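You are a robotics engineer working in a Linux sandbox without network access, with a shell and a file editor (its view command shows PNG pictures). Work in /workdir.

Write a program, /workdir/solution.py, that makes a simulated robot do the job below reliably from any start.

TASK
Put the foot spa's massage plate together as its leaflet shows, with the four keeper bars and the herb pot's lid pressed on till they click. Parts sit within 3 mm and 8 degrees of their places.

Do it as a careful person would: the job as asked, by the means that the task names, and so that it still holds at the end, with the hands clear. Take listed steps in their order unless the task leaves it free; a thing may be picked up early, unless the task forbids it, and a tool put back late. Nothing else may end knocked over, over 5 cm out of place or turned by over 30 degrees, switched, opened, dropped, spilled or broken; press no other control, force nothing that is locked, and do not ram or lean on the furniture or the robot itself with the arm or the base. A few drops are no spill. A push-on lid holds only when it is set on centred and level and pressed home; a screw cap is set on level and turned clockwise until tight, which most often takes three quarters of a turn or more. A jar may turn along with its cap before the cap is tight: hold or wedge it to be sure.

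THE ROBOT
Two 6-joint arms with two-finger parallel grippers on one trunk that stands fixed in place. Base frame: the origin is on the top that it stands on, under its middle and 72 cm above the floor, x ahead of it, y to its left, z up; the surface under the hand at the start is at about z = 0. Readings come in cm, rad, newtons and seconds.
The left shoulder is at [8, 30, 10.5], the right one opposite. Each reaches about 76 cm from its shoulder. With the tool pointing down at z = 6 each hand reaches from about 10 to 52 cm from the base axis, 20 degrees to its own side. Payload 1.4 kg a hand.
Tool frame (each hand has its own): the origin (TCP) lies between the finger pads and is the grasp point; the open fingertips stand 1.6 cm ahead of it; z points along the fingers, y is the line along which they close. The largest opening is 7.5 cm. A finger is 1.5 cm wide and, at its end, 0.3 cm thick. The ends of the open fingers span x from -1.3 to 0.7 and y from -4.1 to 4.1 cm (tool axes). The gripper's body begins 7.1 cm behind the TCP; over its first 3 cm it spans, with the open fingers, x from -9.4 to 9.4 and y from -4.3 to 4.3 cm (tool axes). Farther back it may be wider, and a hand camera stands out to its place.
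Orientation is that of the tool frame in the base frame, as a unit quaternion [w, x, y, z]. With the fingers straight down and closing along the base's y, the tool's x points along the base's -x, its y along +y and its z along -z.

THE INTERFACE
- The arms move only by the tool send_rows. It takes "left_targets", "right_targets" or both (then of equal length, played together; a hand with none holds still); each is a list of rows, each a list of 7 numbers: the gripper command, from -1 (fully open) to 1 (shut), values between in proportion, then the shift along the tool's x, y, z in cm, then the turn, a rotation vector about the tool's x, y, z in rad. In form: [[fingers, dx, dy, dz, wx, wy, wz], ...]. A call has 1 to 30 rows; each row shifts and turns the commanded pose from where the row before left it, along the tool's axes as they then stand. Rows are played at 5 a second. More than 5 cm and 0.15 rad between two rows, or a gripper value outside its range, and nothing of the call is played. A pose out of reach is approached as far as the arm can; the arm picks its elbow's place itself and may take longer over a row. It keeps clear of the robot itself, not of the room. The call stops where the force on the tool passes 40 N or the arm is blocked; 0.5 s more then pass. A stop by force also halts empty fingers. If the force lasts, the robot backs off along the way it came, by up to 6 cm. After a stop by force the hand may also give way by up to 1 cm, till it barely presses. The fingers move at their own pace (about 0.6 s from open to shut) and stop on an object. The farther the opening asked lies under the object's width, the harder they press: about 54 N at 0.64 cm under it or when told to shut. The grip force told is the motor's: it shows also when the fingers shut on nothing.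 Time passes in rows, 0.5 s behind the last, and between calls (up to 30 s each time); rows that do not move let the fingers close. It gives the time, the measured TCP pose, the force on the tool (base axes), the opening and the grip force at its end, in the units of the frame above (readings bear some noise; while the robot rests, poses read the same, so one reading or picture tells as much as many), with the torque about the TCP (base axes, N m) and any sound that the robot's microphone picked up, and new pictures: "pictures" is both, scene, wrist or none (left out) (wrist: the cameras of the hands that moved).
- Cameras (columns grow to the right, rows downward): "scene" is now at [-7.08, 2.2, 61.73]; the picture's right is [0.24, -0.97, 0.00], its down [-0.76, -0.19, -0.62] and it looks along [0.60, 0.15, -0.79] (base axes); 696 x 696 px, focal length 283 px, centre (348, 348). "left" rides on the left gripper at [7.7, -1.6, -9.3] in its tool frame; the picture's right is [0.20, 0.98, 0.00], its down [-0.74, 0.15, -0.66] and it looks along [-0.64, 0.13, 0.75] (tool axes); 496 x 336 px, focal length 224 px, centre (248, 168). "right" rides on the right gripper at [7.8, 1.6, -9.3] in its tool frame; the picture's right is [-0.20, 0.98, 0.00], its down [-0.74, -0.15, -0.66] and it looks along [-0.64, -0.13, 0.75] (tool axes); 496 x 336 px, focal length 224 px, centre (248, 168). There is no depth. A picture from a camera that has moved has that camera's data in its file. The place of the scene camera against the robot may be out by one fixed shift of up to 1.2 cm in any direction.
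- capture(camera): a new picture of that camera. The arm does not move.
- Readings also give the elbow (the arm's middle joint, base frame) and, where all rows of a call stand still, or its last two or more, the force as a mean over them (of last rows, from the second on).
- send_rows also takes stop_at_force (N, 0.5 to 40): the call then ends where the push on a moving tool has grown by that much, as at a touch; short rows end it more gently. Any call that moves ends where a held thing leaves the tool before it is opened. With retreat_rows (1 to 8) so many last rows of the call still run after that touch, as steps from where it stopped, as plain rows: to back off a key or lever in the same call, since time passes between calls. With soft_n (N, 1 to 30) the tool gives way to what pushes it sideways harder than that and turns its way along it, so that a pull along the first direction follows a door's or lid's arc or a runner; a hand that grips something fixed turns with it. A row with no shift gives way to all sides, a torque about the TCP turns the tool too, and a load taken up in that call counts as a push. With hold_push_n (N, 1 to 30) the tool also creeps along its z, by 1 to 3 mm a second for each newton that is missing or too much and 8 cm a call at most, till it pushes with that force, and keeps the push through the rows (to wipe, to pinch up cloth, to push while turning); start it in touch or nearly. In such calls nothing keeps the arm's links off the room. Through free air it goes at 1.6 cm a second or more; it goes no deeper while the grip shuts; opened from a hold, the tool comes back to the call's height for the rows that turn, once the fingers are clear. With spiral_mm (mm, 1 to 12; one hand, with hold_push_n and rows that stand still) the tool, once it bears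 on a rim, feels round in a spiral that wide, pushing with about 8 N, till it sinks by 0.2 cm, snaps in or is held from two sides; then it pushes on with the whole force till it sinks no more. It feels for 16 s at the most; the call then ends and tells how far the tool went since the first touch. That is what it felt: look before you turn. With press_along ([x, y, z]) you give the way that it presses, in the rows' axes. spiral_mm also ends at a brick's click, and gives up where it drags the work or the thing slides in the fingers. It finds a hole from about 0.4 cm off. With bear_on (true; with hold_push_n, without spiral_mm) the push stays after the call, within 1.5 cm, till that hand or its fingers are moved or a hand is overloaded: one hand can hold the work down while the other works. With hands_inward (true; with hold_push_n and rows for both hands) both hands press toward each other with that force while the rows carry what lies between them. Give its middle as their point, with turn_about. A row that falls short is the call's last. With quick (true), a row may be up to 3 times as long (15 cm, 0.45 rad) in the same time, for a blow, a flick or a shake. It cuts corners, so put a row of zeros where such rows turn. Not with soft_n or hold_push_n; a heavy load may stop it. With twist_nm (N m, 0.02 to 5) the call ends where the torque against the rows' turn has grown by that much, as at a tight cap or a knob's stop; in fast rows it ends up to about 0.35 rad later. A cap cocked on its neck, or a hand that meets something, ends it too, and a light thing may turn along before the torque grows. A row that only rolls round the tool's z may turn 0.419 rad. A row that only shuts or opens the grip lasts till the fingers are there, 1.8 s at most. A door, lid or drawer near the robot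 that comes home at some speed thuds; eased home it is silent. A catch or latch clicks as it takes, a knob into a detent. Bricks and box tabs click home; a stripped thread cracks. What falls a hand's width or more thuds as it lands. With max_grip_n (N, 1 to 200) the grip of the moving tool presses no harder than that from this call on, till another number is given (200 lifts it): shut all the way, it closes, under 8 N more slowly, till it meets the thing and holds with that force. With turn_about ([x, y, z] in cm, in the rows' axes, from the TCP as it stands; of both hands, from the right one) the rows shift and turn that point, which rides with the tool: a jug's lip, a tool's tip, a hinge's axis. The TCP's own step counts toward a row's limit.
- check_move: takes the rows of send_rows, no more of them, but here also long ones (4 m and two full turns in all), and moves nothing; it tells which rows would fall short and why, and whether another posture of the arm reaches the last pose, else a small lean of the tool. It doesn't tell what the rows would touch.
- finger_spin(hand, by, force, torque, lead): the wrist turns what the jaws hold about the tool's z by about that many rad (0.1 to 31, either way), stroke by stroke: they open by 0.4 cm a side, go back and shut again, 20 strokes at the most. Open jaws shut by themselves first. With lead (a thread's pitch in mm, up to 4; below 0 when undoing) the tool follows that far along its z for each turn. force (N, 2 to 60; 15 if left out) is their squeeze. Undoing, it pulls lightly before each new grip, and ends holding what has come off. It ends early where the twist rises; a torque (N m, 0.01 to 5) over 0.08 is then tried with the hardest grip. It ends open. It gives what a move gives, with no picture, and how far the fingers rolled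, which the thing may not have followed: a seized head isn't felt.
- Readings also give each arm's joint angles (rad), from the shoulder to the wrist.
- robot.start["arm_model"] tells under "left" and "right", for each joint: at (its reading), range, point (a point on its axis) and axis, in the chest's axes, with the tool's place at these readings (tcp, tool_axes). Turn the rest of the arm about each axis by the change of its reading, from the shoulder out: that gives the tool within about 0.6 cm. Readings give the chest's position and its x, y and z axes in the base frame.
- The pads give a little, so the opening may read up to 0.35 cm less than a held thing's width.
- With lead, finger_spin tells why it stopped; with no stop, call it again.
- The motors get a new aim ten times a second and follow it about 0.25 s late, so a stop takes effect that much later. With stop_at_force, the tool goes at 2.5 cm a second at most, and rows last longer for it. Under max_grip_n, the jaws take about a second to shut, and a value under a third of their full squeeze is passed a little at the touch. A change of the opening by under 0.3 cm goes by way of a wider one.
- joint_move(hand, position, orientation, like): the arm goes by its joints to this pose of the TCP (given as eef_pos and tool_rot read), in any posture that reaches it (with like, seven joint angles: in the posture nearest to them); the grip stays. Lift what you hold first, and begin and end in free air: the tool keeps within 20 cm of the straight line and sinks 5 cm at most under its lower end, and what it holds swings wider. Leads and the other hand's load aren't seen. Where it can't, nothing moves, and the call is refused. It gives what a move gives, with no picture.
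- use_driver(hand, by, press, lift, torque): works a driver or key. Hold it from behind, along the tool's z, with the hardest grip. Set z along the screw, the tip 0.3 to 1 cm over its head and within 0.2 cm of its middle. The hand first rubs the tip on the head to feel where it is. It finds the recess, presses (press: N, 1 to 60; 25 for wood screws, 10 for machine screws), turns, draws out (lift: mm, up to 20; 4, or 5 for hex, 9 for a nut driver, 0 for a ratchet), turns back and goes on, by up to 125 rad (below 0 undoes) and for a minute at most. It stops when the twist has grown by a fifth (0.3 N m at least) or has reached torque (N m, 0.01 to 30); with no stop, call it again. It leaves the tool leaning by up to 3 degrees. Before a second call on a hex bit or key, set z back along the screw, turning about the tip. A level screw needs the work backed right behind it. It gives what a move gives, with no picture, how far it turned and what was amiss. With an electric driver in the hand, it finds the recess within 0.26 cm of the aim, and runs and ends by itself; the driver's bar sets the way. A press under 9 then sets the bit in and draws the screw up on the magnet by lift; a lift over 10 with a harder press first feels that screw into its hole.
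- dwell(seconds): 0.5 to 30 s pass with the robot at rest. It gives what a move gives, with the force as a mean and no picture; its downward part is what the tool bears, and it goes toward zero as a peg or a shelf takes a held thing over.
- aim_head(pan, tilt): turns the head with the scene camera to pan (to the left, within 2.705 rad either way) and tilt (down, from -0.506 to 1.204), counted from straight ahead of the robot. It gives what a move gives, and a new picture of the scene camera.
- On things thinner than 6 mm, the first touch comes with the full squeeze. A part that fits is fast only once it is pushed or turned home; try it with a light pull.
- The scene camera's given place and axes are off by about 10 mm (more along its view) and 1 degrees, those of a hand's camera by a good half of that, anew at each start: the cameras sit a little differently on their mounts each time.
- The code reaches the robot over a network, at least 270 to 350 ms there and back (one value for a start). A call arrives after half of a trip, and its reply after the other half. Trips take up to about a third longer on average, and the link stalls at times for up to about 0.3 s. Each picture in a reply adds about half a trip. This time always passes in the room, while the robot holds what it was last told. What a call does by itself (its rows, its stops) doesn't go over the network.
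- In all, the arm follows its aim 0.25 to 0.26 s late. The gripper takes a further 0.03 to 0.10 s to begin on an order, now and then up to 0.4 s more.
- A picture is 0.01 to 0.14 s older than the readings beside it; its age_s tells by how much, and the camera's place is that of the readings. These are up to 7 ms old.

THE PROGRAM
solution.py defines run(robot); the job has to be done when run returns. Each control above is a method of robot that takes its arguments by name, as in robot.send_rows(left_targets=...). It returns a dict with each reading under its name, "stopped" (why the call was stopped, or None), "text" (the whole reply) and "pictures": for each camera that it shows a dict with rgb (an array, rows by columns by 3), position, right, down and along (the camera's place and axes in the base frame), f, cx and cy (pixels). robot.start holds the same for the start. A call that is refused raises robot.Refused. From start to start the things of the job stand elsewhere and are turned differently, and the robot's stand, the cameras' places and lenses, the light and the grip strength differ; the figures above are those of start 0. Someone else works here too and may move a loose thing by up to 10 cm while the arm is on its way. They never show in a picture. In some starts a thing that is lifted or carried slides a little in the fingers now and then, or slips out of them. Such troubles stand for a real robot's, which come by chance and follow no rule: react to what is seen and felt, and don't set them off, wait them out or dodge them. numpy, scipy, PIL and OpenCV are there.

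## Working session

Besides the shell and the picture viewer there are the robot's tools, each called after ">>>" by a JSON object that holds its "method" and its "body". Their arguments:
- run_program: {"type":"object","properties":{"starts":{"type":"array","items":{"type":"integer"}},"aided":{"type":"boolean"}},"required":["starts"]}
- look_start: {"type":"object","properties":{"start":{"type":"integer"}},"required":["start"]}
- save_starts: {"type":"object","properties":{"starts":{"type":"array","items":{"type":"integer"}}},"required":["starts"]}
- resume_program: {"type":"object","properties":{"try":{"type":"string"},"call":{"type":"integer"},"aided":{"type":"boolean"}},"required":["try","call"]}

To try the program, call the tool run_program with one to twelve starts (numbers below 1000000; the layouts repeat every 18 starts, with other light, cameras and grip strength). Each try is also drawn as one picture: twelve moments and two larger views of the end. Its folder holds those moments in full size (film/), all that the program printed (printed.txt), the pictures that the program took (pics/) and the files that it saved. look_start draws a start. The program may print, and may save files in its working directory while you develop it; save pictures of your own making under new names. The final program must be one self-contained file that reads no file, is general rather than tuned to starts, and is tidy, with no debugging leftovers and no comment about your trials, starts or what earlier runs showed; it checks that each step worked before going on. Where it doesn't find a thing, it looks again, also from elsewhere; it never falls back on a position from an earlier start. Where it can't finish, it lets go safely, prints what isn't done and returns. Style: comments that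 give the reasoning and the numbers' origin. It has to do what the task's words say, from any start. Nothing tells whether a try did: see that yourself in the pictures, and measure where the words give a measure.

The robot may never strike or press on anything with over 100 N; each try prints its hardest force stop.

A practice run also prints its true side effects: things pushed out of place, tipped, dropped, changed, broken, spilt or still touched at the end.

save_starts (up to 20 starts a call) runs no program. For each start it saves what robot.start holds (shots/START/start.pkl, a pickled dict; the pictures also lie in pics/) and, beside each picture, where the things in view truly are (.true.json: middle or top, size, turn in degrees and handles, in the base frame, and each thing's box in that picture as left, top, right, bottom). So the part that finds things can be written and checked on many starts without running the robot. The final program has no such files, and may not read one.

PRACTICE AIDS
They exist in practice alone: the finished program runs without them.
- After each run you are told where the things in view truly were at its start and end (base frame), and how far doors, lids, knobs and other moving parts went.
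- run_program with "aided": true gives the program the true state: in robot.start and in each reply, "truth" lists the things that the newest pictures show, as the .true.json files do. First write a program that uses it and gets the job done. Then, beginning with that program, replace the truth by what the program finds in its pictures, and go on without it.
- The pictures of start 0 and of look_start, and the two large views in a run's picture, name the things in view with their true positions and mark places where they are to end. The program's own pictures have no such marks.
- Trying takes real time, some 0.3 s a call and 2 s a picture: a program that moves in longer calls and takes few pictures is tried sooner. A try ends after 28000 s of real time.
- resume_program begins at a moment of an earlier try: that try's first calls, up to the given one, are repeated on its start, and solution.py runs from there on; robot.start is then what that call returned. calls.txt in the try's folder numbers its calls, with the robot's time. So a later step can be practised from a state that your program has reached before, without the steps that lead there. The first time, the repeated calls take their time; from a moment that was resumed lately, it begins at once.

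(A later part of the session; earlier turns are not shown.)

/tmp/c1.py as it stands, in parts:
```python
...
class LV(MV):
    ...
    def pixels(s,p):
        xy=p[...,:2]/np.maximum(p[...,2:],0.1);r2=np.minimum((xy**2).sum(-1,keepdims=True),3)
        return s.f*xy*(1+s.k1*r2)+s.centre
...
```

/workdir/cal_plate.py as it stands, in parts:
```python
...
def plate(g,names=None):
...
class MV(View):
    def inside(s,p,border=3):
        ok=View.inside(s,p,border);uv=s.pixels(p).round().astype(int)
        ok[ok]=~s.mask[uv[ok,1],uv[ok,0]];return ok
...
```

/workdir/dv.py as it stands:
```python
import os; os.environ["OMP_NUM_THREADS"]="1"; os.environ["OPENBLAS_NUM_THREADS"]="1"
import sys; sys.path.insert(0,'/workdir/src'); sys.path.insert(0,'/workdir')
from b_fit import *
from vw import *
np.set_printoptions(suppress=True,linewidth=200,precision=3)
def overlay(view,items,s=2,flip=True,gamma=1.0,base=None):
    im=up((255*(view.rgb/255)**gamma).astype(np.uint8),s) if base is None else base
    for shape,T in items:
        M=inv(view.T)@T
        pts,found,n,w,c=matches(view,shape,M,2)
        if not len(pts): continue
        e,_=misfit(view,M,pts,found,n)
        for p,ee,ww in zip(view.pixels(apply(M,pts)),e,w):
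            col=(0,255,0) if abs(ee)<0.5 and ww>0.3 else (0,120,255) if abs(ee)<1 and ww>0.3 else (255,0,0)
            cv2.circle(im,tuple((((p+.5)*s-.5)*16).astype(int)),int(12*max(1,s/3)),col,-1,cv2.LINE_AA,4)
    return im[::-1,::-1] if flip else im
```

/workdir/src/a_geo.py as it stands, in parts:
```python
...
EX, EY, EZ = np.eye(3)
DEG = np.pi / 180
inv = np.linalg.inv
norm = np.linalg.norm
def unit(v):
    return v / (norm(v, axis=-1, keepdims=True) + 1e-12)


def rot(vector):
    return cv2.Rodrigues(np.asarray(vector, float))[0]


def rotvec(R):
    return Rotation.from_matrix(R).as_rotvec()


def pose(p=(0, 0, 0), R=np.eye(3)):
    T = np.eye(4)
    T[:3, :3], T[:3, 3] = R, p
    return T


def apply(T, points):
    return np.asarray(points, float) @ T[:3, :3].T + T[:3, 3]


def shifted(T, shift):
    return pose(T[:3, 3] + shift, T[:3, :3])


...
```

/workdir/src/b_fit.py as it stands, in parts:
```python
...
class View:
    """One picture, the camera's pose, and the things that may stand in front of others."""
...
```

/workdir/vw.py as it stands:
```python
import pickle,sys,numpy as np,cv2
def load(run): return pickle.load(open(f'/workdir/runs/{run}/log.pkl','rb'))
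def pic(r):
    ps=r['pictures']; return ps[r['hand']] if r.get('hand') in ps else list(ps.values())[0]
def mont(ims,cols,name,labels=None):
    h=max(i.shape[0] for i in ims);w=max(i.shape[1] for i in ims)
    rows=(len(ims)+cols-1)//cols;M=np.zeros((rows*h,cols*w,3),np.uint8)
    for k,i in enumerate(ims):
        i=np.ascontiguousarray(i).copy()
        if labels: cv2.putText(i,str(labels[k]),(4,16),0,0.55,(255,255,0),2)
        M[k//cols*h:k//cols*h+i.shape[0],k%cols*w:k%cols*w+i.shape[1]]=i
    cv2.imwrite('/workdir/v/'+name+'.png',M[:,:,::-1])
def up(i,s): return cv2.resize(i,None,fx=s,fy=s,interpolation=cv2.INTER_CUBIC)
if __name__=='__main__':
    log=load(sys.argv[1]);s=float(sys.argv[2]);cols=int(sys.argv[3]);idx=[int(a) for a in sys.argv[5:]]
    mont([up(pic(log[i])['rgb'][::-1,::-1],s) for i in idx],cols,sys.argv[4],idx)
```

>>> {"method": "run_program", "body": {"starts": [3,21,39,57,75,93,111,129,147,165], "aided": true}}

```text
start 3: the program ran to its end; ended at 149 s after 86 calls; force stops 0; side effects: none; picture: runs/008_start3/film.png
truly, at the start (base frame, cm): ribbed brown roller middle [51.4, 18.5, 2.6], turned -90.0 degrees; ribbed brown roller middle [39.4, -26.5, 2.6], turned -90.0 degrees; knobbed orange roller middle [51.4, -26.5, 2.6], turned -90.0 degrees; knobbed orange roller middle [39.4, 18.5, 2.6], turned -90.0 degrees; fluted teal roller middle [45.4, 18.5, 2.6], turned -90.0 degrees; fluted teal roller middle [45.4, -26.5, 2.6], turned -90.0 degrees; pumice disc middle [31.2, 10.9, 2.6], turned 73.0 degrees; herb pot middle [32.0, -23.0, 2.3], turned 165.0 degrees; keeper bar middle [23.4, -0.7, 1.5], turned 55.0 degrees; keeper bar middle [11.1, 5.2, 0.6], turned -172.0 degrees; keeper bar middle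 [16.2, -22.2, 1.1], turned 93.0 degrees; keeper bar middle [25.5, 15.5, 1.5], turned 2.0 degrees; herb pot lid middle [12.1, -10.4, 0.8], turned -9.0 degrees; yellow t-shirt middle [34.6, 40.4, 3.0]; green t-shirt middle [33.9, -46.0, 2.6]; massage plate middle [45.3, -4.0, 2.8], turned -90.0 degrees
truly, at the end (base frame, cm): ribbed brown roller middle [51.4, 18.5, 2.6], turned -90.0 degrees; ribbed brown roller middle [39.4, -26.5, 2.6], turned -90.0 degrees; knobbed orange roller middle [51.4, -26.5, 2.6], turned -90.0 degrees; knobbed orange roller middle [39.4, 18.5, 2.6], turned -90.0 degrees; fluted teal roller middle [45.4, 18.5, 2.6], turned -90.0 degrees; fluted teal roller middle [45.4, -26.5, 2.6], turned -90.0 degrees; pumice disc middle [31.2, 10.9, 2.6], turned 73.0 degrees; herb pot middle [32.0, -23.0, 2.3], turned 165.0 degrees; keeper bar middle [23.4, -0.7, 1.5], turned 55.0 degrees; keeper bar middle [11.1, 5.2, 0.6], turned -172.0 degrees; keeper bar middle [16.2, -22.2, 1.1], turned 93.0 degrees; keeper bar middle [25.5, 15.5, 1.5], turned 2.0 degrees; herb pot lid middle [12.1, -10.4, 0.8], turned -9.0 degrees; massage plate middle [45.3, -4.0, 2.8], turned -90.0 degrees; massage work board middle [38.5, -4.0, 1.4], turned -90.0 degrees; yellow t-shirt middle [34.6, 40.4, 3.0]
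MODE 0 rms3 [0.33 0.23 0.16 0.09 0.11] rms xy [0.26 0.18 0.1  0.07 0.07] down mean [-0.19 -0.09  0.06] sd [0.11 0.06 0.11] 177

start 21: the program ran to its end; ended at 165 s after 86 calls; force stops 0; side effects: none; picture: runs/008_start21/film.png
truly, at the start (base frame, cm): ribbed brown roller middle [51.4, 18.5, 2.6], turned -90.0 degrees; ribbed brown roller middle [39.4, -26.5, 2.6], turned -90.0 degrees; knobbed orange roller middle [51.4, -26.5, 2.6], turned -90.0 degrees; knobbed orange roller middle [39.4, 18.5, 2.6], turned -90.0 degrees; fluted teal roller middle [45.4, 18.5, 2.6], turned -90.0 degrees; fluted teal roller middle [45.4, -26.5, 2.6], turned -90.0 degrees; pumice disc middle [31.2, 10.9, 2.6], turned 73.0 degrees; herb pot middle [32.0, -23.0, 2.3], turned 165.0 degrees; keeper bar middle [23.4, -0.7, 1.5], turned 55.0 degrees; keeper bar middle [11.1, 5.2, 0.6], turned -172.0 degrees; keeper bar middle [16.2, -22.2, 1.1], turned 93.0 degrees; keeper bar middle [25.5, 15.5, 1.5], turned 2.0 degrees; herb pot lid middle [12.1, -10.4, 0.8], turned -9.0 degrees; yellow t-shirt middle [34.6, 40.4, 3.0]; green t-shirt middle [33.9, -46.0, 2.6]; massage plate middle [45.3, -4.0, 2.8], turned -90.0 degrees
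truly, at the end (base frame, cm): ribbed brown roller middle [51.4, 18.5, 2.6], turned -90.0 degrees; ribbed brown roller middle [39.4, -26.5, 2.6], turned -90.0 degrees; knobbed orange roller middle [51.4, -26.5, 2.6], turned -90.0 degrees; knobbed orange roller middle [39.4, 18.5, 2.6], turned -90.0 degrees; fluted teal roller middle [45.4, 18.5, 2.6], turned -90.0 degrees; fluted teal roller middle [45.4, -26.5, 2.6], turned -90.0 degrees; pumice disc middle [31.2, 10.9, 2.6], turned 73.0 degrees; herb pot middle [32.0, -23.0, 2.3], turned 165.0 degrees; keeper bar middle [23.4, -0.7, 1.5], turned 55.0 degrees; keeper bar middle [11.1, 5.2, 0.6], turned -172.0 degrees; keeper bar middle [16.2, -22.2, 1.1], turned 93.0 degrees; keeper bar middle [25.5, 15.5, 1.5], turned 2.0 degrees; herb pot lid middle [12.1, -10.4, 0.8], turned -9.0 degrees; massage plate middle [45.3, -4.0, 2.8], turned -90.0 degrees; massage work board middle [38.5, -4.0, 1.4], turned -90.0 degrees; yellow t-shirt middle [34.6, 40.4, 3.0]
MODE 1 rms3 [0.34 0.19 0.13 0.11 0.07] rms xy [0.24 0.15 0.08 0.06 0.04] down mean [-0.21 -0.1   0.09] sd [0.1  0.05 0.07] 194

start 39: the program ran to its end; ended at 241 s after 86 calls; force stops 0; side effects: none; picture: runs/008_start39/film.png
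truly, at the start (base frame, cm): ribbed brown roller middle [51.4, 18.5, 2.6], turned -90.0 degrees; ribbed brown roller middle [39.4, -26.5, 2.6], turned -90.0 degrees; knobbed orange roller middle [51.4, -26.5, 2.6], turned -90.0 degrees; knobbed orange roller middle [39.4, 18.5, 2.6], turned -90.0 degrees; fluted teal roller middle [45.4, 18.5, 2.6], turned -90.0 degrees; fluted teal roller middle [45.4, -26.5, 2.6], turned -90.0 degrees; pumice disc middle [31.2, 10.9, 2.6], turned 73.0 degrees; herb pot middle [32.0, -23.0, 2.3], turned 165.0 degrees; keeper bar middle [23.4, -0.7, 1.5], turned 55.0 degrees; keeper bar middle [11.1, 5.2, 0.6], turned -172.0 degrees; keeper bar middle [16.2, -22.2, 1.1], turned 93.0 degrees; keeper bar middle [25.5, 15.5, 1.5], turned 2.0 degrees; herb pot lid middle [12.1, -10.4, 0.8], turned -9.0 degrees; yellow t-shirt middle [34.6, 40.4, 3.0]; green t-shirt middle [33.9, -46.0, 2.6]; massage plate middle [45.3, -4.0, 2.8], turned -90.0 degrees
truly, at the end (base frame, cm): ribbed brown roller middle [51.4, 18.5, 2.6], turned -90.0 degrees; ribbed brown roller middle [39.4, -26.5, 2.6], turned -90.0 degrees; knobbed orange roller middle [51.4, -26.5, 2.6], turned -90.0 degrees; knobbed orange roller middle [39.4, 18.5, 2.6], turned -90.0 degrees; fluted teal roller middle [45.4, 18.5, 2.6], turned -90.0 degrees; fluted teal roller middle [45.4, -26.5, 2.6], turned -90.0 degrees; pumice disc middle [31.2, 10.9, 2.6], turned 73.0 degrees; herb pot middle [32.0, -23.0, 2.3], turned 165.0 degrees; keeper bar middle [23.4, -0.7, 1.5], turned 55.0 degrees; keeper bar middle [11.1, 5.2, 0.6], turned -172.0 degrees; keeper bar middle [16.2, -22.2, 1.1], turned 93.0 degrees; keeper bar middle [25.5, 15.5, 1.5], turned 2.0 degrees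; herb pot lid middle [12.1, -10.4, 0.8], turned -9.0 degrees; massage plate middle [45.3, -4.0, 2.8], turned -90.0 degrees; massage work board middle [38.5, -4.0, 1.4], turned -90.0 degrees; yellow t-shirt middle [34.6, 40.4, 3.0]
MODE 2 rms3 [0.4  0.35 0.29 0.24 0.3 ] rms xy [0.22 0.26 0.23 0.17 0.2 ] down mean [-0.06 -0.06  0.06] sd [0.09 0.07 0.15] 282

start 57: the program ran to its end; ended at 215 s after 86 calls; force stops 0; side effects: none; picture: runs/008_start57/film.png
truly, at the start (base frame, cm): ribbed brown roller middle [51.4, 18.5, 2.6], turned -90.0 degrees; ribbed brown roller middle [39.4, -26.5, 2.6], turned -90.0 degrees; knobbed orange roller middle [51.4, -26.5, 2.6], turned -90.0 degrees; knobbed orange roller middle [39.4, 18.5, 2.6], turned -90.0 degrees; fluted teal roller middle [45.4, 18.5, 2.6], turned -90.0 degrees; fluted teal roller middle [45.4, -26.5, 2.6], turned -90.0 degrees; pumice disc middle [31.2, 10.9, 2.6], turned 73.0 degrees; herb pot middle [32.0, -23.0, 2.3], turned 165.0 degrees; keeper bar middle [23.4, -0.7, 1.5], turned 55.0 degrees; keeper bar middle [11.1, 5.2, 0.6], turned -172.0 degrees; keeper bar middle [16.2, -22.2, 1.1], turned 93.0 degrees; keeper bar middle [25.5, 15.5, 1.5], turned 2.0 degrees; herb pot lid middle [12.1, -10.4, 0.8], turned -9.0 degrees; yellow t-shirt middle [34.6, 40.4, 3.0]; green t-shirt middle [33.9, -46.0, 2.6]; massage plate middle [45.3, -4.0, 2.8], turned -90.0 degrees
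truly, at the end (base frame, cm): ribbed brown roller middle [51.4, 18.5, 2.6], turned -90.0 degrees; ribbed brown roller middle [39.4, -26.5, 2.6], turned -90.0 degrees; knobbed orange roller middle [51.4, -26.5, 2.6], turned -90.0 degrees; knobbed orange roller middle [39.4, 18.5, 2.6], turned -90.0 degrees; fluted teal roller middle [45.4, 18.5, 2.6], turned -90.0 degrees; fluted teal roller middle [45.4, -26.5, 2.6], turned -90.0 degrees; pumice disc middle [31.2, 10.9, 2.6], turned 73.0 degrees; herb pot middle [32.0, -23.0, 2.3], turned 165.0 degrees; keeper bar middle [23.4, -0.7, 1.5], turned 55.0 degrees; keeper bar middle [11.1, 5.2, 0.6], turned -172.0 degrees; keeper bar middle [16.2, -22.2, 1.1], turned 93.0 degrees; keeper bar middle [25.5, 15.5, 1.5], turned 2.0 degrees; herb pot lid middle [12.1, -10.4, 0.8], turned -9.0 degrees; massage plate middle [45.3, -4.0, 2.8], turned -90.0 degrees; massage work board middle [38.5, -4.0, 1.4], turned -90.0 degrees; yellow t-shirt middle [34.6, 40.4, 3.0]
MODE 3 rms3 [0.28 0.24 0.26 0.22 0.25] rms xy [0.23 0.17 0.18 0.15 0.18] down mean [-0.13 -0.05  0.08] sd [0.09 0.08 0.11] 250

start 75: the program ran to its end; ended at 217 s after 86 calls; force stops 0; side effects: none; picture: runs/008_start75/film.png
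truly, at the start (base frame, cm): ribbed brown roller middle [51.4, 18.5, 2.6], turned -90.0 degrees; ribbed brown roller middle [39.4, -26.5, 2.6], turned -90.0 degrees; knobbed orange roller middle [51.4, -26.5, 2.6], turned -90.0 degrees; knobbed orange roller middle [39.4, 18.5, 2.6], turned -90.0 degrees; fluted teal roller middle [45.4, 18.5, 2.6], turned -90.0 degrees; fluted teal roller middle [45.4, -26.5, 2.6], turned -90.0 degrees; pumice disc middle [31.2, 10.9, 2.6], turned 73.0 degrees; herb pot middle [32.0, -23.0, 2.3], turned 165.0 degrees; keeper bar middle [23.4, -0.7, 1.5], turned 55.0 degrees; keeper bar middle [11.1, 5.2, 0.6], turned -172.0 degrees; keeper bar middle [16.2, -22.2, 1.1], turned 93.0 degrees; keeper bar middle [25.5, 15.5, 1.5], turned 2.0 degrees; herb pot lid middle [12.1, -10.4, 0.8], turned -9.0 degrees; yellow t-shirt middle [34.6, 40.4, 3.0]; green t-shirt middle [33.9, -46.0, 2.6]; massage plate middle [45.3, -4.0, 2.8], turned -90.0 degrees
truly, at the end (base frame, cm): ribbed brown roller middle [51.4, 18.5, 2.6], turned -90.0 degrees; ribbed brown roller middle [39.4, -26.5, 2.6], turned -90.0 degrees; knobbed orange roller middle [51.4, -26.5, 2.6], turned -90.0 degrees; knobbed orange roller middle [39.4, 18.5, 2.6], turned -90.0 degrees; fluted teal roller middle [45.4, 18.5, 2.6], turned -90.0 degrees; fluted teal roller middle [45.4, -26.5, 2.6], turned -90.0 degrees; pumice disc middle [31.2, 10.9, 2.6], turned 73.0 degrees; herb pot middle [32.0, -23.0, 2.3], turned 165.0 degrees; keeper bar middle [23.4, -0.7, 1.5], turned 55.0 degrees; keeper bar middle [11.1, 5.2, 0.6], turned -172.0 degrees; keeper bar middle [16.2, -22.2, 1.1], turned 93.0 degrees; keeper bar middle [25.5, 15.5, 1.5], turned 2.0 degrees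; herb pot lid middle [12.1, -10.4, 0.8], turned -9.0 degrees; massage plate middle [45.3, -4.0, 2.8], turned -90.0 degrees; massage work board middle [38.5, -4.0, 1.4], turned -90.0 degrees; yellow t-shirt middle [34.6, 40.4, 3.0]
MODE 4 rms3 [0.48 0.23 0.11 0.13 0.11] rms xy [0.36 0.05 0.07 0.05 0.03] down mean [-0.01 -0.01  0.03] sd [0.05 0.03 0.07] 255

start 93: the program ran to its end; ended at 269 s after 86 calls; force stops 0; side effects: none; picture: runs/008_start93/film.png
truly, at the start (base frame, cm): ribbed brown roller middle [51.4, 18.5, 2.6], turned -90.0 degrees; ribbed brown roller middle [39.4, -26.5, 2.6], turned -90.0 degrees; knobbed orange roller middle [51.4, -26.5, 2.6], turned -90.0 degrees; knobbed orange roller middle [39.4, 18.5, 2.6], turned -90.0 degrees; fluted teal roller middle [45.4, 18.5, 2.6], turned -90.0 degrees; fluted teal roller middle [45.4, -26.5, 2.6], turned -90.0 degrees; pumice disc middle [31.2, 10.9, 2.6], turned 73.0 degrees; herb pot middle [32.0, -23.0, 2.3], turned 165.0 degrees; keeper bar middle [23.4, -0.7, 1.5], turned 55.0 degrees; keeper bar middle [11.1, 5.2, 0.6], turned -172.0 degrees; keeper bar middle [16.2, -22.2, 1.1], turned 93.0 degrees; keeper bar middle [25.5, 15.5, 1.5], turned 2.0 degrees; herb pot lid middle [12.1, -10.4, 0.8], turned -9.0 degrees; yellow t-shirt middle [34.6, 40.4, 3.0]; green t-shirt middle [33.9, -46.0, 2.6]; massage plate middle [45.3, -4.0, 2.8], turned -90.0 degrees
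truly, at the end (base frame, cm): ribbed brown roller middle [51.4, 18.5, 2.6], turned -90.0 degrees; ribbed brown roller middle [39.4, -26.5, 2.6], turned -90.0 degrees; knobbed orange roller middle [51.4, -26.5, 2.6], turned -90.0 degrees; knobbed orange roller middle [39.4, 18.5, 2.6], turned -90.0 degrees; fluted teal roller middle [45.4, 18.5, 2.6], turned -90.0 degrees; fluted teal roller middle [45.4, -26.5, 2.6], turned -90.0 degrees; pumice disc middle [31.2, 10.9, 2.6], turned 73.0 degrees; herb pot middle [32.0, -23.0, 2.3], turned 165.0 degrees; keeper bar middle [23.4, -0.7, 1.5], turned 55.0 degrees; keeper bar middle [11.1, 5.2, 0.6], turned -172.0 degrees; keeper bar middle [16.2, -22.2, 1.1], turned 93.0 degrees; keeper bar middle [25.5, 15.5, 1.5], turned 2.0 degrees; herb pot lid middle [12.1, -10.4, 0.8], turned -9.0 degrees; massage plate middle [45.3, -4.0, 2.8], turned -90.0 degrees; massage work board middle [38.5, -4.0, 1.4], turned -90.0 degrees; yellow t-shirt middle [34.6, 40.4, 3.0]
MODE 5 rms3 [0.38 0.23 0.21 0.21 0.22] rms xy [0.29 0.19 0.17 0.16 0.15] down mean [-0.14 -0.07  0.08] sd [0.11 0.07 0.1 ] 322

start 111: the program ran to its end; ended at 151 s after 86 calls; force stops 0; side effects: none; picture: runs/008_start111/film.png
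truly, at the start (base frame, cm): ribbed brown roller middle [51.4, 18.5, 2.6], turned -90.0 degrees; ribbed brown roller middle [39.4, -26.5, 2.6], turned -90.0 degrees; knobbed orange roller middle [51.4, -26.5, 2.6], turned -90.0 degrees; knobbed orange roller middle [39.4, 18.5, 2.6], turned -90.0 degrees; fluted teal roller middle [45.4, 18.5, 2.6], turned -90.0 degrees; fluted teal roller middle [45.4, -26.5, 2.6], turned -90.0 degrees; pumice disc middle [31.2, 10.9, 2.6], turned 73.0 degrees; herb pot middle [32.0, -23.0, 2.3], turned 165.0 degrees; keeper bar middle [23.4, -0.7, 1.5], turned 55.0 degrees; keeper bar middle [11.1, 5.2, 0.6], turned -172.0 degrees; keeper bar middle [16.2, -22.2, 1.1], turned 93.0 degrees; keeper bar middle [25.5, 15.5, 1.5], turned 2.0 degrees; herb pot lid middle [12.1, -10.4, 0.8], turned -9.0 degrees; yellow t-shirt middle [34.6, 40.4, 3.0]; green t-shirt middle [33.9, -46.0, 2.6]; massage plate middle [45.3, -4.0, 2.8], turned -90.0 degrees
truly, at the end (base frame, cm): ribbed brown roller middle [51.4, 18.5, 2.6], turned -90.0 degrees; ribbed brown roller middle [39.4, -26.5, 2.6], turned -90.0 degrees; knobbed orange roller middle [51.4, -26.5, 2.6], turned -90.0 degrees; knobbed orange roller middle [39.4, 18.5, 2.6], turned -90.0 degrees; fluted teal roller middle [45.4, 18.5, 2.6], turned -90.0 degrees; fluted teal roller middle [45.4, -26.5, 2.6], turned -90.0 degrees; pumice disc middle [31.2, 10.9, 2.6], turned 73.0 degrees; herb pot middle [32.0, -23.0, 2.3], turned 165.0 degrees; keeper bar middle [23.4, -0.7, 1.5], turned 55.0 degrees; keeper bar middle [11.1, 5.2, 0.6], turned -172.0 degrees; keeper bar middle [16.2, -22.2, 1.1], turned 93.0 degrees; keeper bar middle [25.5, 15.5, 1.5], turned 2.0 degrees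; herb pot lid middle [12.1, -10.4, 0.8], turned -9.0 degrees; massage plate middle [45.3, -4.0, 2.8], turned -90.0 degrees; massage work board middle [38.5, -4.0, 1.4], turned -90.0 degrees; yellow t-shirt middle [34.6, 40.4, 3.0]
MODE 6 rms3 [0.3  0.14 0.15 0.11 0.09] rms xy [0.25 0.09 0.11 0.1  0.08] down mean [-0.09 -0.06  0.14] sd [0.12 0.1  0.1 ] 193

start 129: the program ran to its end; ended at 164 s after 86 calls; force stops 0; side effects: none; picture: runs/008_start129/film.png
truly, at the start (base frame, cm): ribbed brown roller middle [51.4, 18.5, 2.6], turned -90.0 degrees; ribbed brown roller middle [39.4, -26.5, 2.6], turned -90.0 degrees; knobbed orange roller middle [51.4, -26.5, 2.6], turned -90.0 degrees; knobbed orange roller middle [39.4, 18.5, 2.6], turned -90.0 degrees; fluted teal roller middle [45.4, 18.5, 2.6], turned -90.0 degrees; fluted teal roller middle [45.4, -26.5, 2.6], turned -90.0 degrees; pumice disc middle [31.2, 10.9, 2.6], turned 73.0 degrees; herb pot middle [32.0, -23.0, 2.3], turned 165.0 degrees; keeper bar middle [23.4, -0.7, 1.5], turned 55.0 degrees; keeper bar middle [11.1, 5.2, 0.6], turned -172.0 degrees; keeper bar middle [16.2, -22.2, 1.1], turned 93.0 degrees; keeper bar middle [25.5, 15.5, 1.5], turned 2.0 degrees; herb pot lid middle [12.1, -10.4, 0.8], turned -9.0 degrees; yellow t-shirt middle [34.6, 40.4, 3.0]; green t-shirt middle [33.9, -46.0, 2.6]; massage plate middle [45.3, -4.0, 2.8], turned -90.0 degrees
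truly, at the end (base frame, cm): ribbed brown roller middle [51.4, 18.5, 2.6], turned -90.0 degrees; ribbed brown roller middle [39.4, -26.5, 2.6], turned -90.0 degrees; knobbed orange roller middle [51.4, -26.5, 2.6], turned -90.0 degrees; knobbed orange roller middle [39.4, 18.5, 2.6], turned -90.0 degrees; fluted teal roller middle [45.4, 18.5, 2.6], turned -90.0 degrees; fluted teal roller middle [45.4, -26.5, 2.6], turned -90.0 degrees; pumice disc middle [31.2, 10.9, 2.6], turned 73.0 degrees; herb pot middle [32.0, -23.0, 2.3], turned 165.0 degrees; keeper bar middle [23.4, -0.7, 1.5], turned 55.0 degrees; keeper bar middle [11.1, 5.2, 0.6], turned -172.0 degrees; keeper bar middle [16.2, -22.2, 1.1], turned 93.0 degrees; keeper bar middle [25.5, 15.5, 1.5], turned 2.0 degrees; herb pot lid middle [12.1, -10.4, 0.8], turned -9.0 degrees; massage plate middle [45.3, -4.0, 2.8], turned -90.0 degrees; massage work board middle [38.5, -4.0, 1.4], turned -90.0 degrees; yellow t-shirt middle [34.6, 40.4, 3.0]
MODE 7 rms3 [0.3  0.15 0.12 0.11 0.11] rms xy [0.24 0.12 0.08 0.08 0.1 ] down mean [-0.14 -0.07  0.12] sd [0.14 0.1  0.13] 205

start 147: the program ran to its end; ended at 244 s after 86 calls; force stops 0; side effects: none; picture: runs/008_start147/film.png
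truly, at the start (base frame, cm): ribbed brown roller middle [51.4, 18.5, 2.6], turned -90.0 degrees; ribbed brown roller middle [39.4, -26.5, 2.6], turned -90.0 degrees; knobbed orange roller middle [51.4, -26.5, 2.6], turned -90.0 degrees; knobbed orange roller middle [39.4, 18.5, 2.6], turned -90.0 degrees; fluted teal roller middle [45.4, 18.5, 2.6], turned -90.0 degrees; fluted teal roller middle [45.4, -26.5, 2.6], turned -90.0 degrees; pumice disc middle [31.2, 10.9, 2.6], turned 73.0 degrees; herb pot middle [32.0, -23.0, 2.3], turned 165.0 degrees; keeper bar middle [23.4, -0.7, 1.5], turned 55.0 degrees; keeper bar middle [11.1, 5.2, 0.6], turned -172.0 degrees; keeper bar middle [16.2, -22.2, 1.1], turned 93.0 degrees; keeper bar middle [25.5, 15.5, 1.5], turned 2.0 degrees; herb pot lid middle [12.1, -10.4, 0.8], turned -9.0 degrees; yellow t-shirt middle [34.6, 40.4, 3.0]; green t-shirt middle [33.9, -46.0, 2.6]; massage plate middle [45.3, -4.0, 2.8], turned -90.0 degrees
truly, at the end (base frame, cm): ribbed brown roller middle [51.4, 18.5, 2.6], turned -90.0 degrees; ribbed brown roller middle [39.4, -26.5, 2.6], turned -90.0 degrees; knobbed orange roller middle [51.4, -26.5, 2.6], turned -90.0 degrees; knobbed orange roller middle [39.4, 18.5, 2.6], turned -90.0 degrees; fluted teal roller middle [45.4, 18.5, 2.6], turned -90.0 degrees; fluted teal roller middle [45.4, -26.5, 2.6], turned -90.0 degrees; pumice disc middle [31.2, 10.9, 2.6], turned 73.0 degrees; herb pot middle [32.0, -23.0, 2.3], turned 165.0 degrees; keeper bar middle [23.4, -0.7, 1.5], turned 55.0 degrees; keeper bar middle [11.1, 5.2, 0.6], turned -172.0 degrees; keeper bar middle [16.2, -22.2, 1.1], turned 93.0 degrees; keeper bar middle [25.5, 15.5, 1.5], turned 2.0 degrees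; herb pot lid middle [12.1, -10.4, 0.8], turned -9.0 degrees; massage plate middle [45.3, -4.0, 2.8], turned -90.0 degrees; massage work board middle [38.5, -4.0, 1.4], turned -90.0 degrees; yellow t-shirt middle [34.6, 40.4, 3.0]
MODE 8 rms3 [0.36 0.2  0.17 0.22 0.17] rms xy [0.19 0.14 0.14 0.14 0.11] down mean [-0.11 -0.05  0.08] sd [0.08 0.07 0.08] 289

start 165: the program ran to its end; ended at 240 s after 86 calls; force stops 0; side effects: none; picture: runs/008_start165/film.png
truly, at the start (base frame, cm): ribbed brown roller middle [51.4, 18.5, 2.6], turned -90.0 degrees; ribbed brown roller middle [39.4, -26.5, 2.6], turned -90.0 degrees; knobbed orange roller middle [51.4, -26.5, 2.6], turned -90.0 degrees; knobbed orange roller middle [39.4, 18.5, 2.6], turned -90.0 degrees; fluted teal roller middle [45.4, 18.5, 2.6], turned -90.0 degrees; fluted teal roller middle [45.4, -26.5, 2.6], turned -90.0 degrees; pumice disc middle [31.2, 10.9, 2.6], turned 73.0 degrees; herb pot middle [32.0, -23.0, 2.3], turned 165.0 degrees; keeper bar middle [23.4, -0.7, 1.5], turned 55.0 degrees; keeper bar middle [11.1, 5.2, 0.6], turned -172.0 degrees; keeper bar middle [16.2, -22.2, 1.1], turned 93.0 degrees; keeper bar middle [25.5, 15.5, 1.5], turned 2.0 degrees; herb pot lid middle [12.1, -10.4, 0.8], turned -9.0 degrees; yellow t-shirt middle [34.6, 40.4, 3.0]; green t-shirt middle [33.9, -46.0, 2.6]; massage plate middle [45.3, -4.0, 2.8], turned -90.0 degrees
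truly, at the end (base frame, cm): ribbed brown roller middle [51.4, 18.5, 2.6], turned -90.0 degrees; ribbed brown roller middle [39.4, -26.5, 2.6], turned -90.0 degrees; knobbed orange roller middle [51.4, -26.5, 2.6], turned -90.0 degrees; knobbed orange roller middle [39.4, 18.5, 2.6], turned -90.0 degrees; fluted teal roller middle [45.4, 18.5, 2.6], turned -90.0 degrees; fluted teal roller middle [45.4, -26.5, 2.6], turned -90.0 degrees; pumice disc middle [31.2, 10.9, 2.6], turned 73.0 degrees; herb pot middle [32.0, -23.0, 2.3], turned 165.0 degrees; keeper bar middle [23.4, -0.7, 1.5], turned 55.0 degrees; keeper bar middle [11.1, 5.2, 0.6], turned -172.0 degrees; keeper bar middle [16.2, -22.2, 1.1], turned 93.0 degrees; keeper bar middle [25.5, 15.5, 1.5], turned 2.0 degrees; herb pot lid middle [12.1, -10.4, 0.8], turned -9.0 degrees; massage plate middle [45.3, -4.0, 2.8], turned -90.0 degrees; massage work board middle [38.5, -4.0, 1.4], turned -90.0 degrees; yellow t-shirt middle [34.6, 40.4, 3.0]
MODE 9 rms3 [0.35 0.18 0.22 0.22 0.2 ] rms xy [0.33 0.14 0.16 0.15 0.13] down mean [-0.11 -0.06  0.07] sd [0.09 0.04 0.09] 284
```

```bash
cd /workdir; python3 - <<'E'
import pickle,numpy as np
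for s in range(0,18,2):
    st=pickle.load(open(f'shots/{s}/start.pkl','rb'));m=st['arm_model']['left']
    print(s,st['chest position'],np.round(st['chest axes'],3).ravel(),m['point'][0],m['point'][1],st['left_eef_pos'],st['head pan, tilt'],np.round(st['pictures']['scene']['position'],1))
print(m);print({k:(v if k!='rgb' else 0) for k,v in st['pictures']['left'].items()})
E
cat > src/d_chain.py <<'E'
from a_geo import *
# --------------------------------------------------------------------------------------
# Kinematics.  An arm is a turret, three parallel pitch joints and a two-joint wrist whose
# axes meet, so both directions have a closed form.  Everything here takes whole arrays.
# --------------------------------------------------------------------------------------

JOINTS = [0, 1, 3, 4, 5, 6]          # the third of the seven readings is no joint on these arms
DOWN = np.diag([-1.0, 1.0, -1.0])    # the tool's axes with the fingers straight down


def turns(axis, angles):
    """Poses that turn about axis 0, 1 or 2 by these angles."""
    T = np.zeros(np.shape(angles) + (4, 4)) + np.eye(4)
    i, j = (axis + 1) % 3, (axis + 2) % 3
    T[..., i, i] = T[..., j, j] = np.cos(angles)
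    T[..., j, i], T[..., i, j] = np.sin(angles), -np.sin(angles)
    return T


def wrapped(angle):
    return (angle + np.pi) % (2 * np.pi) - np.pi


class Chain:
    """The arm as its motors read it, measured from the model in the first reply."""

    def __init__(self, start, side):
        model = start["arm_model"][side]
        chest = pose(start["chest position"], Rotation.from_matrix(np.array(start["chest axes"]).T).as_matrix())
        at, self.limits = np.array(model["at"])[JOINTS], np.array(model["range"])[JOINTS]
        points, axes = np.array(model["point"])[JOINTS], unit(np.array(model["axis"])[JOINTS])
        self.base = chest @ pose(points[0])
        tool = pose(model["tcp"], Rotation.from_matrix(np.array(model["tool_axes"]).T).as_matrix())
        wrist = points[5] + axes[5] * ((points[4] - points[5]) @ axes[5])
        self.to_tool = pose(-apply(inv(tool), wrist) * [1, 0, 1])
        # In the arm's own plane a point is the complex number height + i * reach.
        flat = (np.vstack([points[1:4], wrist]) - points[0]) @ rot(EZ * at[0])
        flat = flat[:, 2] + 1j * flat[:, 0]
        self.shoulder = flat[0]
        self.links = np.diff(flat) * np.exp(-1j * np.cumsum(at[1:4]))

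    def joints(self, q):
        """The places of shoulder, elbow, forearm's end and wrist."""
        links = self.links * np.exp(1j * np.cumsum(q[..., 1:4], axis=-1))
        flat = self.shoulder + np.cumsum(np.concatenate([0 * links[..., :1], links], axis=-1), axis=-1)
        return apply(self.base, np.stack([flat.imag * np.cos(q[..., :1]), flat.imag * np.sin(q[..., :1]), flat.real], -1))

    def forward(self, q):
        T = (self.base @ turns(2, q[..., 0]) @ turns(1, q[..., 1:4].sum(axis=-1))
             @ turns(0, q[..., 4] - np.pi / 2) @ turns(2, q[..., 5]))
        T[..., :3, 3] = self.joints(q)[..., 3, :]
        return T @ self.to_tool

    def inverse(self, T):
        """Joint angles, elbow up; they are nan where the arm is too short."""
        W = inv(self.base) @ T @ inv(self.to_tool)
        turret = np.arctan2(W[..., 1, 3], W[..., 0, 3])
        W = turns(2, -turret) @ W
        pitch = np.arctan2(W[..., 0, 2], W[..., 2, 2]) % (2 * np.pi)
        target = W[..., 2, 3] + 1j * W[..., 0, 3] - self.shoulder - self.links[2] * np.exp(1j * pitch)
        a, b = np.abs(self.links[:2])
        cosine = (np.abs(target) ** 2 - a * a - b * b) / (2 * a * b)
        bend = np.arccos(np.where(np.abs(cosine) < 1, cosine, np.nan))
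        upper = np.angle(target) - np.arctan2(b * np.sin(bend), a + b * np.cos(bend))
        shoulder = wrapped(upper - np.angle(self.links[0]))
        elbow = upper + bend - np.angle(self.links[1]) - shoulder
        return np.stack([turret, shoulder, elbow, pitch - shoulder - elbow,
                         np.pi / 2 - np.arcsin(np.clip(W[..., 1, 2], -1, 1)),
                         np.arctan2(W[..., 1, 0], W[..., 1, 1])], axis=-1)

    def slack(self, q):
        """How far, in rad, the nearest joint is from its stop; below 0 the pose is out of reach."""
        return np.nan_to_num(np.minimum(q - self.limits[:, 0], self.limits[:, 1] - q).min(axis=-1), nan=-1)
E
python3 - <<'E'
from dv import *; from d_chain import *; from kin import q2R
for run,s in (('004_start0',0),('005_start3',3)):
    log=load(run);st=pickle.load(open(f'shots/{s}/start.pkl','rb'))
    for h in ('left','right'):
        C=Chain(st,h);R=[r for r in log if h+'_eef_pos' in r]
        q=np.array([r[h+'_joint angles'] for r in R])[:,JOINTS];T=np.array([pose(r[h+'_eef_pos'],q2R(r[h+'_tool_rot'])) for r in R])
        print(h,C.links,C.shoulder,C.to_tool[:3,3],np.abs(C.forward(q)-T)[:,:3,3].max(0),np.abs(C.inverse(T)-q).max(0),np.abs(C.forward(C.inverse(T))-T).max())
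E
```

```text
0 [0.02, 0.0, 10.5] [1. 0. 0. 0. 1. 0. 0. 0. 1.] [6.0, 30.0, -4.09] [8.0, 29.99, 0.0] [39.85, 29.64, 13.1] [0.241, 0.906] [-7.1  2.2 61.7]
2 [0.0, 0.0, 10.51] [1. 0. 0. 0. 1. 0. 0. 0. 1.] [6.0, 30.0, -4.09] [8.0, 29.99, 0.0] [39.94, 29.66, 13.01] [-0.41, 1.059] [-8.8 -3.2 60.4]
4 [-0.0, -0.01, 10.5] [1. 0. 0. 0. 1. 0. 0. 0. 1.] [6.0, 30.0, -4.09] [8.0, 29.99, 0.0] [39.99, 29.66, 12.48] [-0.387, 1.018] [-8.3 -3.1 60.7]
6 [0.01, -0.01, 10.51] [1. 0. 0. 0. 1. 0. 0. 0. 1.] [6.0, 30.0, -4.09] [8.0, 29.99, 0.0] [39.98, 29.66, 13.03] [-0.188, 1.082] [-8.4 -1.4 60.2]
8 [0.0, 0.02, 10.5] [1. 0. 0. 0. 1. 0. 0. 0. 1.] [6.0, 30.0, -4.09] [8.0, 29.99, 0.0] [39.98, 29.63, 12.91] [-0.007, 1.098] [-8.4 -0.  60.1]
10 [0.02, 0.01, 10.5] [1. 0. 0. 0. 1. 0. 0. 0. 1.] [6.0, 30.0, -4.09] [8.0, 29.99, 0.0] [39.94, 29.67, 12.98] [0.009, 1.033] [-7.9  0.1 60.6]
12 [-0.01, -0.01, 10.51] [1. 0. 0. 0. 1. 0. 0. 0. 1.] [6.0, 30.0, -4.09] [8.0, 29.99, 0.0] [39.97, 29.61, 13.07] [-0.031, 1.056] [-8.1 -0.2 60.4]
14 [0.0, -0.01, 10.51] [1. 0. 0. 0. 1. 0. 0. 0. 1.] [6.0, 30.0, -4.09] [8.0, 29.99, 0.0] [40.0, 29.65, 13.02] [0.037, 1.045] [-8.   0.3 60.5]
16 [0.01, 0.0, 10.51] [1. 0. 0. 0. 1. 0. 0. 0. 1.] [6.0, 30.0, -4.09] [8.0, 29.99, 0.0] [39.96, 29.65, 13.12] [-0.398, 0.84] [-7.1 -3.8 62.4]
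{'at': [0.00419, 0.43354, 0.0, 1.26868, 1.43065, 1.56155, 0.01222], 'range': [[-2.58309, 3.01942], [-1.53589, 2.05949], [0.0, 0.0], [0.03491, 3.05433], [-1.53589, 1.53589], [0.03491, 3.10669], [-2.05949, 2.05949]], 'point': [[6.0, 30.0, -4.09], [8.0, 29.99, 0.0], [8.0, 29.99, 0.0], [19.09, 29.94, 23.96], [44.16, 29.84, 26.7], [48.18, 29.82, 19.34], [44.26, 29.81, 15.77]], 'axis': [[0.0, 0.0, -1.0], [0.0042, 1.0, 0.0], [0.0, 0.0, 0.0], [0.0042, 1.0, 0.0], [0.0042, 1.0, 0.0], [1.0, -0.0042, 0.0087], [-0.0087, 0.0092, 0.9999]], 'slides': [False, False, False, False, False, False, False], 'tcp': [39.97, 29.65, 2.64], 'tool_axes': [[-0.9999, -0.0081, -0.0086], [-0.008, 0.9999, -0.0093], [0.0087, -0.0092, -0.9999]]}
{'position': array([32.2 , 28.06, 22.48]), 'right': array([-0.2108,  0.9775, -0.009 ]), 'down': array([0.7315, 0.1638, 0.6619]), 'along': array([ 0.6484,  0.1329, -0.7496]), 'f': 223.8, 'cx': 248.0, 'cy': 168.0, 'age_s': 0.041, 'rgb': 0}
left [26.406-0.002j 24.502-5.994j  7.394+0.01j ] (4.09+1.9999271881425322j) [ 4.397  0.    16.631] [ 0.055 54.072  0.075] [1.498 0.008 0.015 0.008 0.412 3.04 ] 2.1316282072803006e-14
right [26.406-0.006j 24.499-5.992j  7.392-0.002j] (4.09+2.0000227198415153j) [ 4.395  0.    16.634] [0.049 0.038 0.061] [0.002 0.002 0.002 0.002 0.003 0.002] 1.4210854715202004e-14
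left [26.406-0.007j 24.503-5.998j  7.405+0.004j] (4.09+1.9999271881425322j) [ 4.394  0.    16.629] [ 0.081 68.557  0.072] [1.64  0.003 0.005 0.004 1.164 2.563] 2.4868995751603507e-14
right [26.407-0.005j 24.497-5.995j  7.404-0.005j] (4.09+2.0000227198415153j) [ 4.399  0.    16.621] [0.08  0.073 0.084] [0.002 0.004 0.006 0.004 0.003 0.002] 2.1316282072803006e-14
```

```bash
cd /workdir; python3 - <<'E'
s=open('src/d_chain.py').read()
s=s.replace('''        self.base = chest @ pose(points[0])
''','''        if axes[0, 2] < 0:               # a mirrored arm counts its turret and its wrist the other way
            at[0] *= -1
            self.limits[0] = -self.limits[0, ::-1]
        self.base = chest @ pose(points[0])
''')
open('src/d_chain.py','w').write(s)
from dv import *; from d_chain import *; from kin import q2R
log=load('005_start3');st=pickle.load(open(f'shots/3/start.pkl','rb'));h='left'
C=Chain(st,h);R=[r for r in log if h+'_eef_pos' in r]
q=np.array([r[h+'_joint angles'] for r in R])[:,JOINTS]*[-1,1,1,1,-1,-1]+[0,0,0,0,np.pi,0];T=np.array([pose(r[h+'_eef_pos'],q2R(r[h+'_tool_rot'])) for r in R])
print(np.abs(C.forward(q)-T)[:,:3,3].max(0),np.abs(C.inverse(T)-q).max(0),C.limits)
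E
cat > cal_run.py <<'E'
import sys,os; sys.path.insert(0,'/workdir'); sys.path.insert(0,'/workdir/src')
from dv import *; from d_chain import *; from kin import q2R
import cal_plate as cp
class A2:
    def __init__(s,robot,h,log):
        s.robot=robot;s.h=h;s.C=Chain(robot.start,h);s.log=log;s.read(robot.start);s.aim=s.T;s.g=-1.0
        s.X=inv(s.T)@View(robot.start['pictures'][h]).told
    def read(s,r): s.r=r;s.T=pose(r[s.h+'_eef_pos'],q2R(r[s.h+'_tool_rot']));s.q=s.C.inverse(s.T)
    def play(s,Ts,pic='none',tag='',**kw):
        rows=[]
        for N in Ts:
            D=inv(s.aim)@N;rows.append([float(s.g),*map(float,D[:3,3]),*map(float,rotvec(D[:3,:3]))]);s.aim=N
        while rows:
            r=s.robot.send_rows(**{s.h+'_targets':rows[:30]},pictures=pic if len(rows)<=30 else 'none',**kw);rows=rows[30:];s.read(r)
            short=[k for k in r if 'reach' in k or 'short' in k]
            r['hand']=s.h;r['tag']=tag;r['aim']=s.aim;s.log.append(r)
            if r['stopped'] or short: print(len(s.log)-1,tag,r['stopped'],[r[k] for k in short]);s.aim=s.T;return False
        return True
    def path(s,q1,q0=None):
        q0=s.C.inverse(s.aim) if q0 is None else q0
        for n in range(2,200):
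            Ts=s.C.forward(q0+np.linspace(0,1,n+1)[:,None]*(q1-q0));D=inv(Ts[:-1])@Ts[1:]
            if norm(D[:,:3,3],axis=1).max()<3.5 and norm(rotvec(D[:,:3,:3]),axis=1).max()<.14: return list(Ts[1:])
    def joint(s,T,still=2,**kw):
        q=s.C.inverse(T)
        if s.C.slack(q)<.01: print('unreachable',T[:3,3]);return False
        P=s.path(q);return s.play(P+P[-1:]*still,**kw)
    def rad(s,p,yaw,pitch,side=0):
        b=np.arctan2(*(np.array(p)-s.C.base[:3,3])[1::-1])
        return pose(p,rot(EZ*b)@rot(-EY*pitch*DEG)@rot(EX*side*DEG)@rot(EZ*(yaw*DEG-b))@DOWN)
def run(robot):
    log=[];tr={};rng=np.random.default_rng(int(os.getcwd().split('start')[-1]))
    for t in robot.start['truth']: tr.setdefault(t['name'],[]).append(np.array(t['centre']))
    rl=np.array(sum([v for k,v in tr.items() if 'roller' in k],[]));P=pose((rl[:,0].mean()-.1,rl[:,1].mean(),.9));S=cp.plate(cp.G)
    arms=[A2(robot,h,log) for h in ('left','right')];sg={'left':1,'right':-1}
    for a in arms: a.joint(a.rad((16,sg[a.h]*54,14),sg[a.h]*65,5))
    r=robot.aim_head(pan=0.0,tilt=1.0);r['hand']='scene';r['tag']='scene';log.append(r)
    for a in arms:
        m=sg[a.h];v=View(robot.start['pictures'][a.h]);cands=[]
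        while len(cands)<26:
            p=np.array([rng.uniform(14,50),m*rng.uniform(-14,42),rng.uniform(9.5,15)])
            T=a.rad(p,rng.uniform(-130,130),rng.uniform(-15,40),rng.uniform(-20,20));q=a.C.inverse(T)
            if a.C.slack(q)<.08 or norm(p[:2]-a.C.base[:2,3])<21 or (T@a.X)[2,3]<12.5 or (T@a.X)[0,3]>56: continue
            X=apply(inv(T@a.X)@P,S.edges[:,:3]);ok=v.inside(X)
            if (ok&(v.pixels(X)[:,1]<170)).sum()>(330 if len(cands)>12 else 520): cands.append((q,T))
        a.joint(a.rad((36,m*25,14),0,10))
        while cands:
            k=np.argmin([norm((c[0]-a.q)*[2,1,1,1,1,1]) for c in cands]);q,T=cands.pop(k)
            if min(t[2,3] for t in a.path(q))<8.8: continue
            a.joint(T,pic='wrist',tag='plate')
        a.joint(a.rad((36,m*22,13),-m*60,10))
        for c in sorted(rl[m*(rl[:,1]-P[1,3])>0],key=lambda c:c[0]):
            for yaw,dz,dx in ((0,5.5,-3),(-m*45,5,-1),(-m*90,4,0)): a.joint(a.rad(c+[dx,0,dz],yaw,15),pic='wrist',tag='roller')
            R=rot(EY*-12*DEG)@rot(EX*-m*8*DEG)@rot(EZ*-m*90*DEG)@DOWN;at=lambda z:pose(c+[0,m*.4,z],R)
            a.g=0.0-.35;a.joint(at(4));a.joint(at(2));a.joint(at(.6),pic='wrist',tag='pre');a.g=1;a.play([a.aim]*5,pic='wrist',tag='grip',max_grip_n=25);print(a.r[a.h+'_gripper_width'],end=' ')
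            a.joint(at(2));a.joint(at(5),pic='wrist',tag='held');T=a.aim
            a.joint(shifted(at(5),[0,-m*3,1]));a.joint(a.rad([c[0],P[1,3]+m*8,7.5],-m*90,20),pic='wrist',tag='held');a.joint(shifted(at(5),[0,-m*3,1]));a.joint(T)
            a.joint(at(2));a.joint(at(.7));a.g=-.35;a.play([a.aim]*3);a.joint(at(2));a.joint(at(5));a.g=-1
        a.joint(a.rad((36,m*25,14),0,10));a.joint(a.rad((16,m*54,14),m*65,5))
    pickle.dump(log,open('log.pkl','wb'));pickle.dump(robot.start,open('start.pkl','wb'))
E
echo "import sys; sys.path.insert(0,'/workdir')
from cal_run import run" > solution.py
```

```text
[0.083 0.052 0.073] [0.003 0.003 0.005 0.004 0.003 0.004] [[-3.019  2.583]
 [-1.536  2.059]
 [ 0.035  3.054]
 [-1.536  1.536]
 [ 0.035  3.107]
 [-2.059  2.059]]
```

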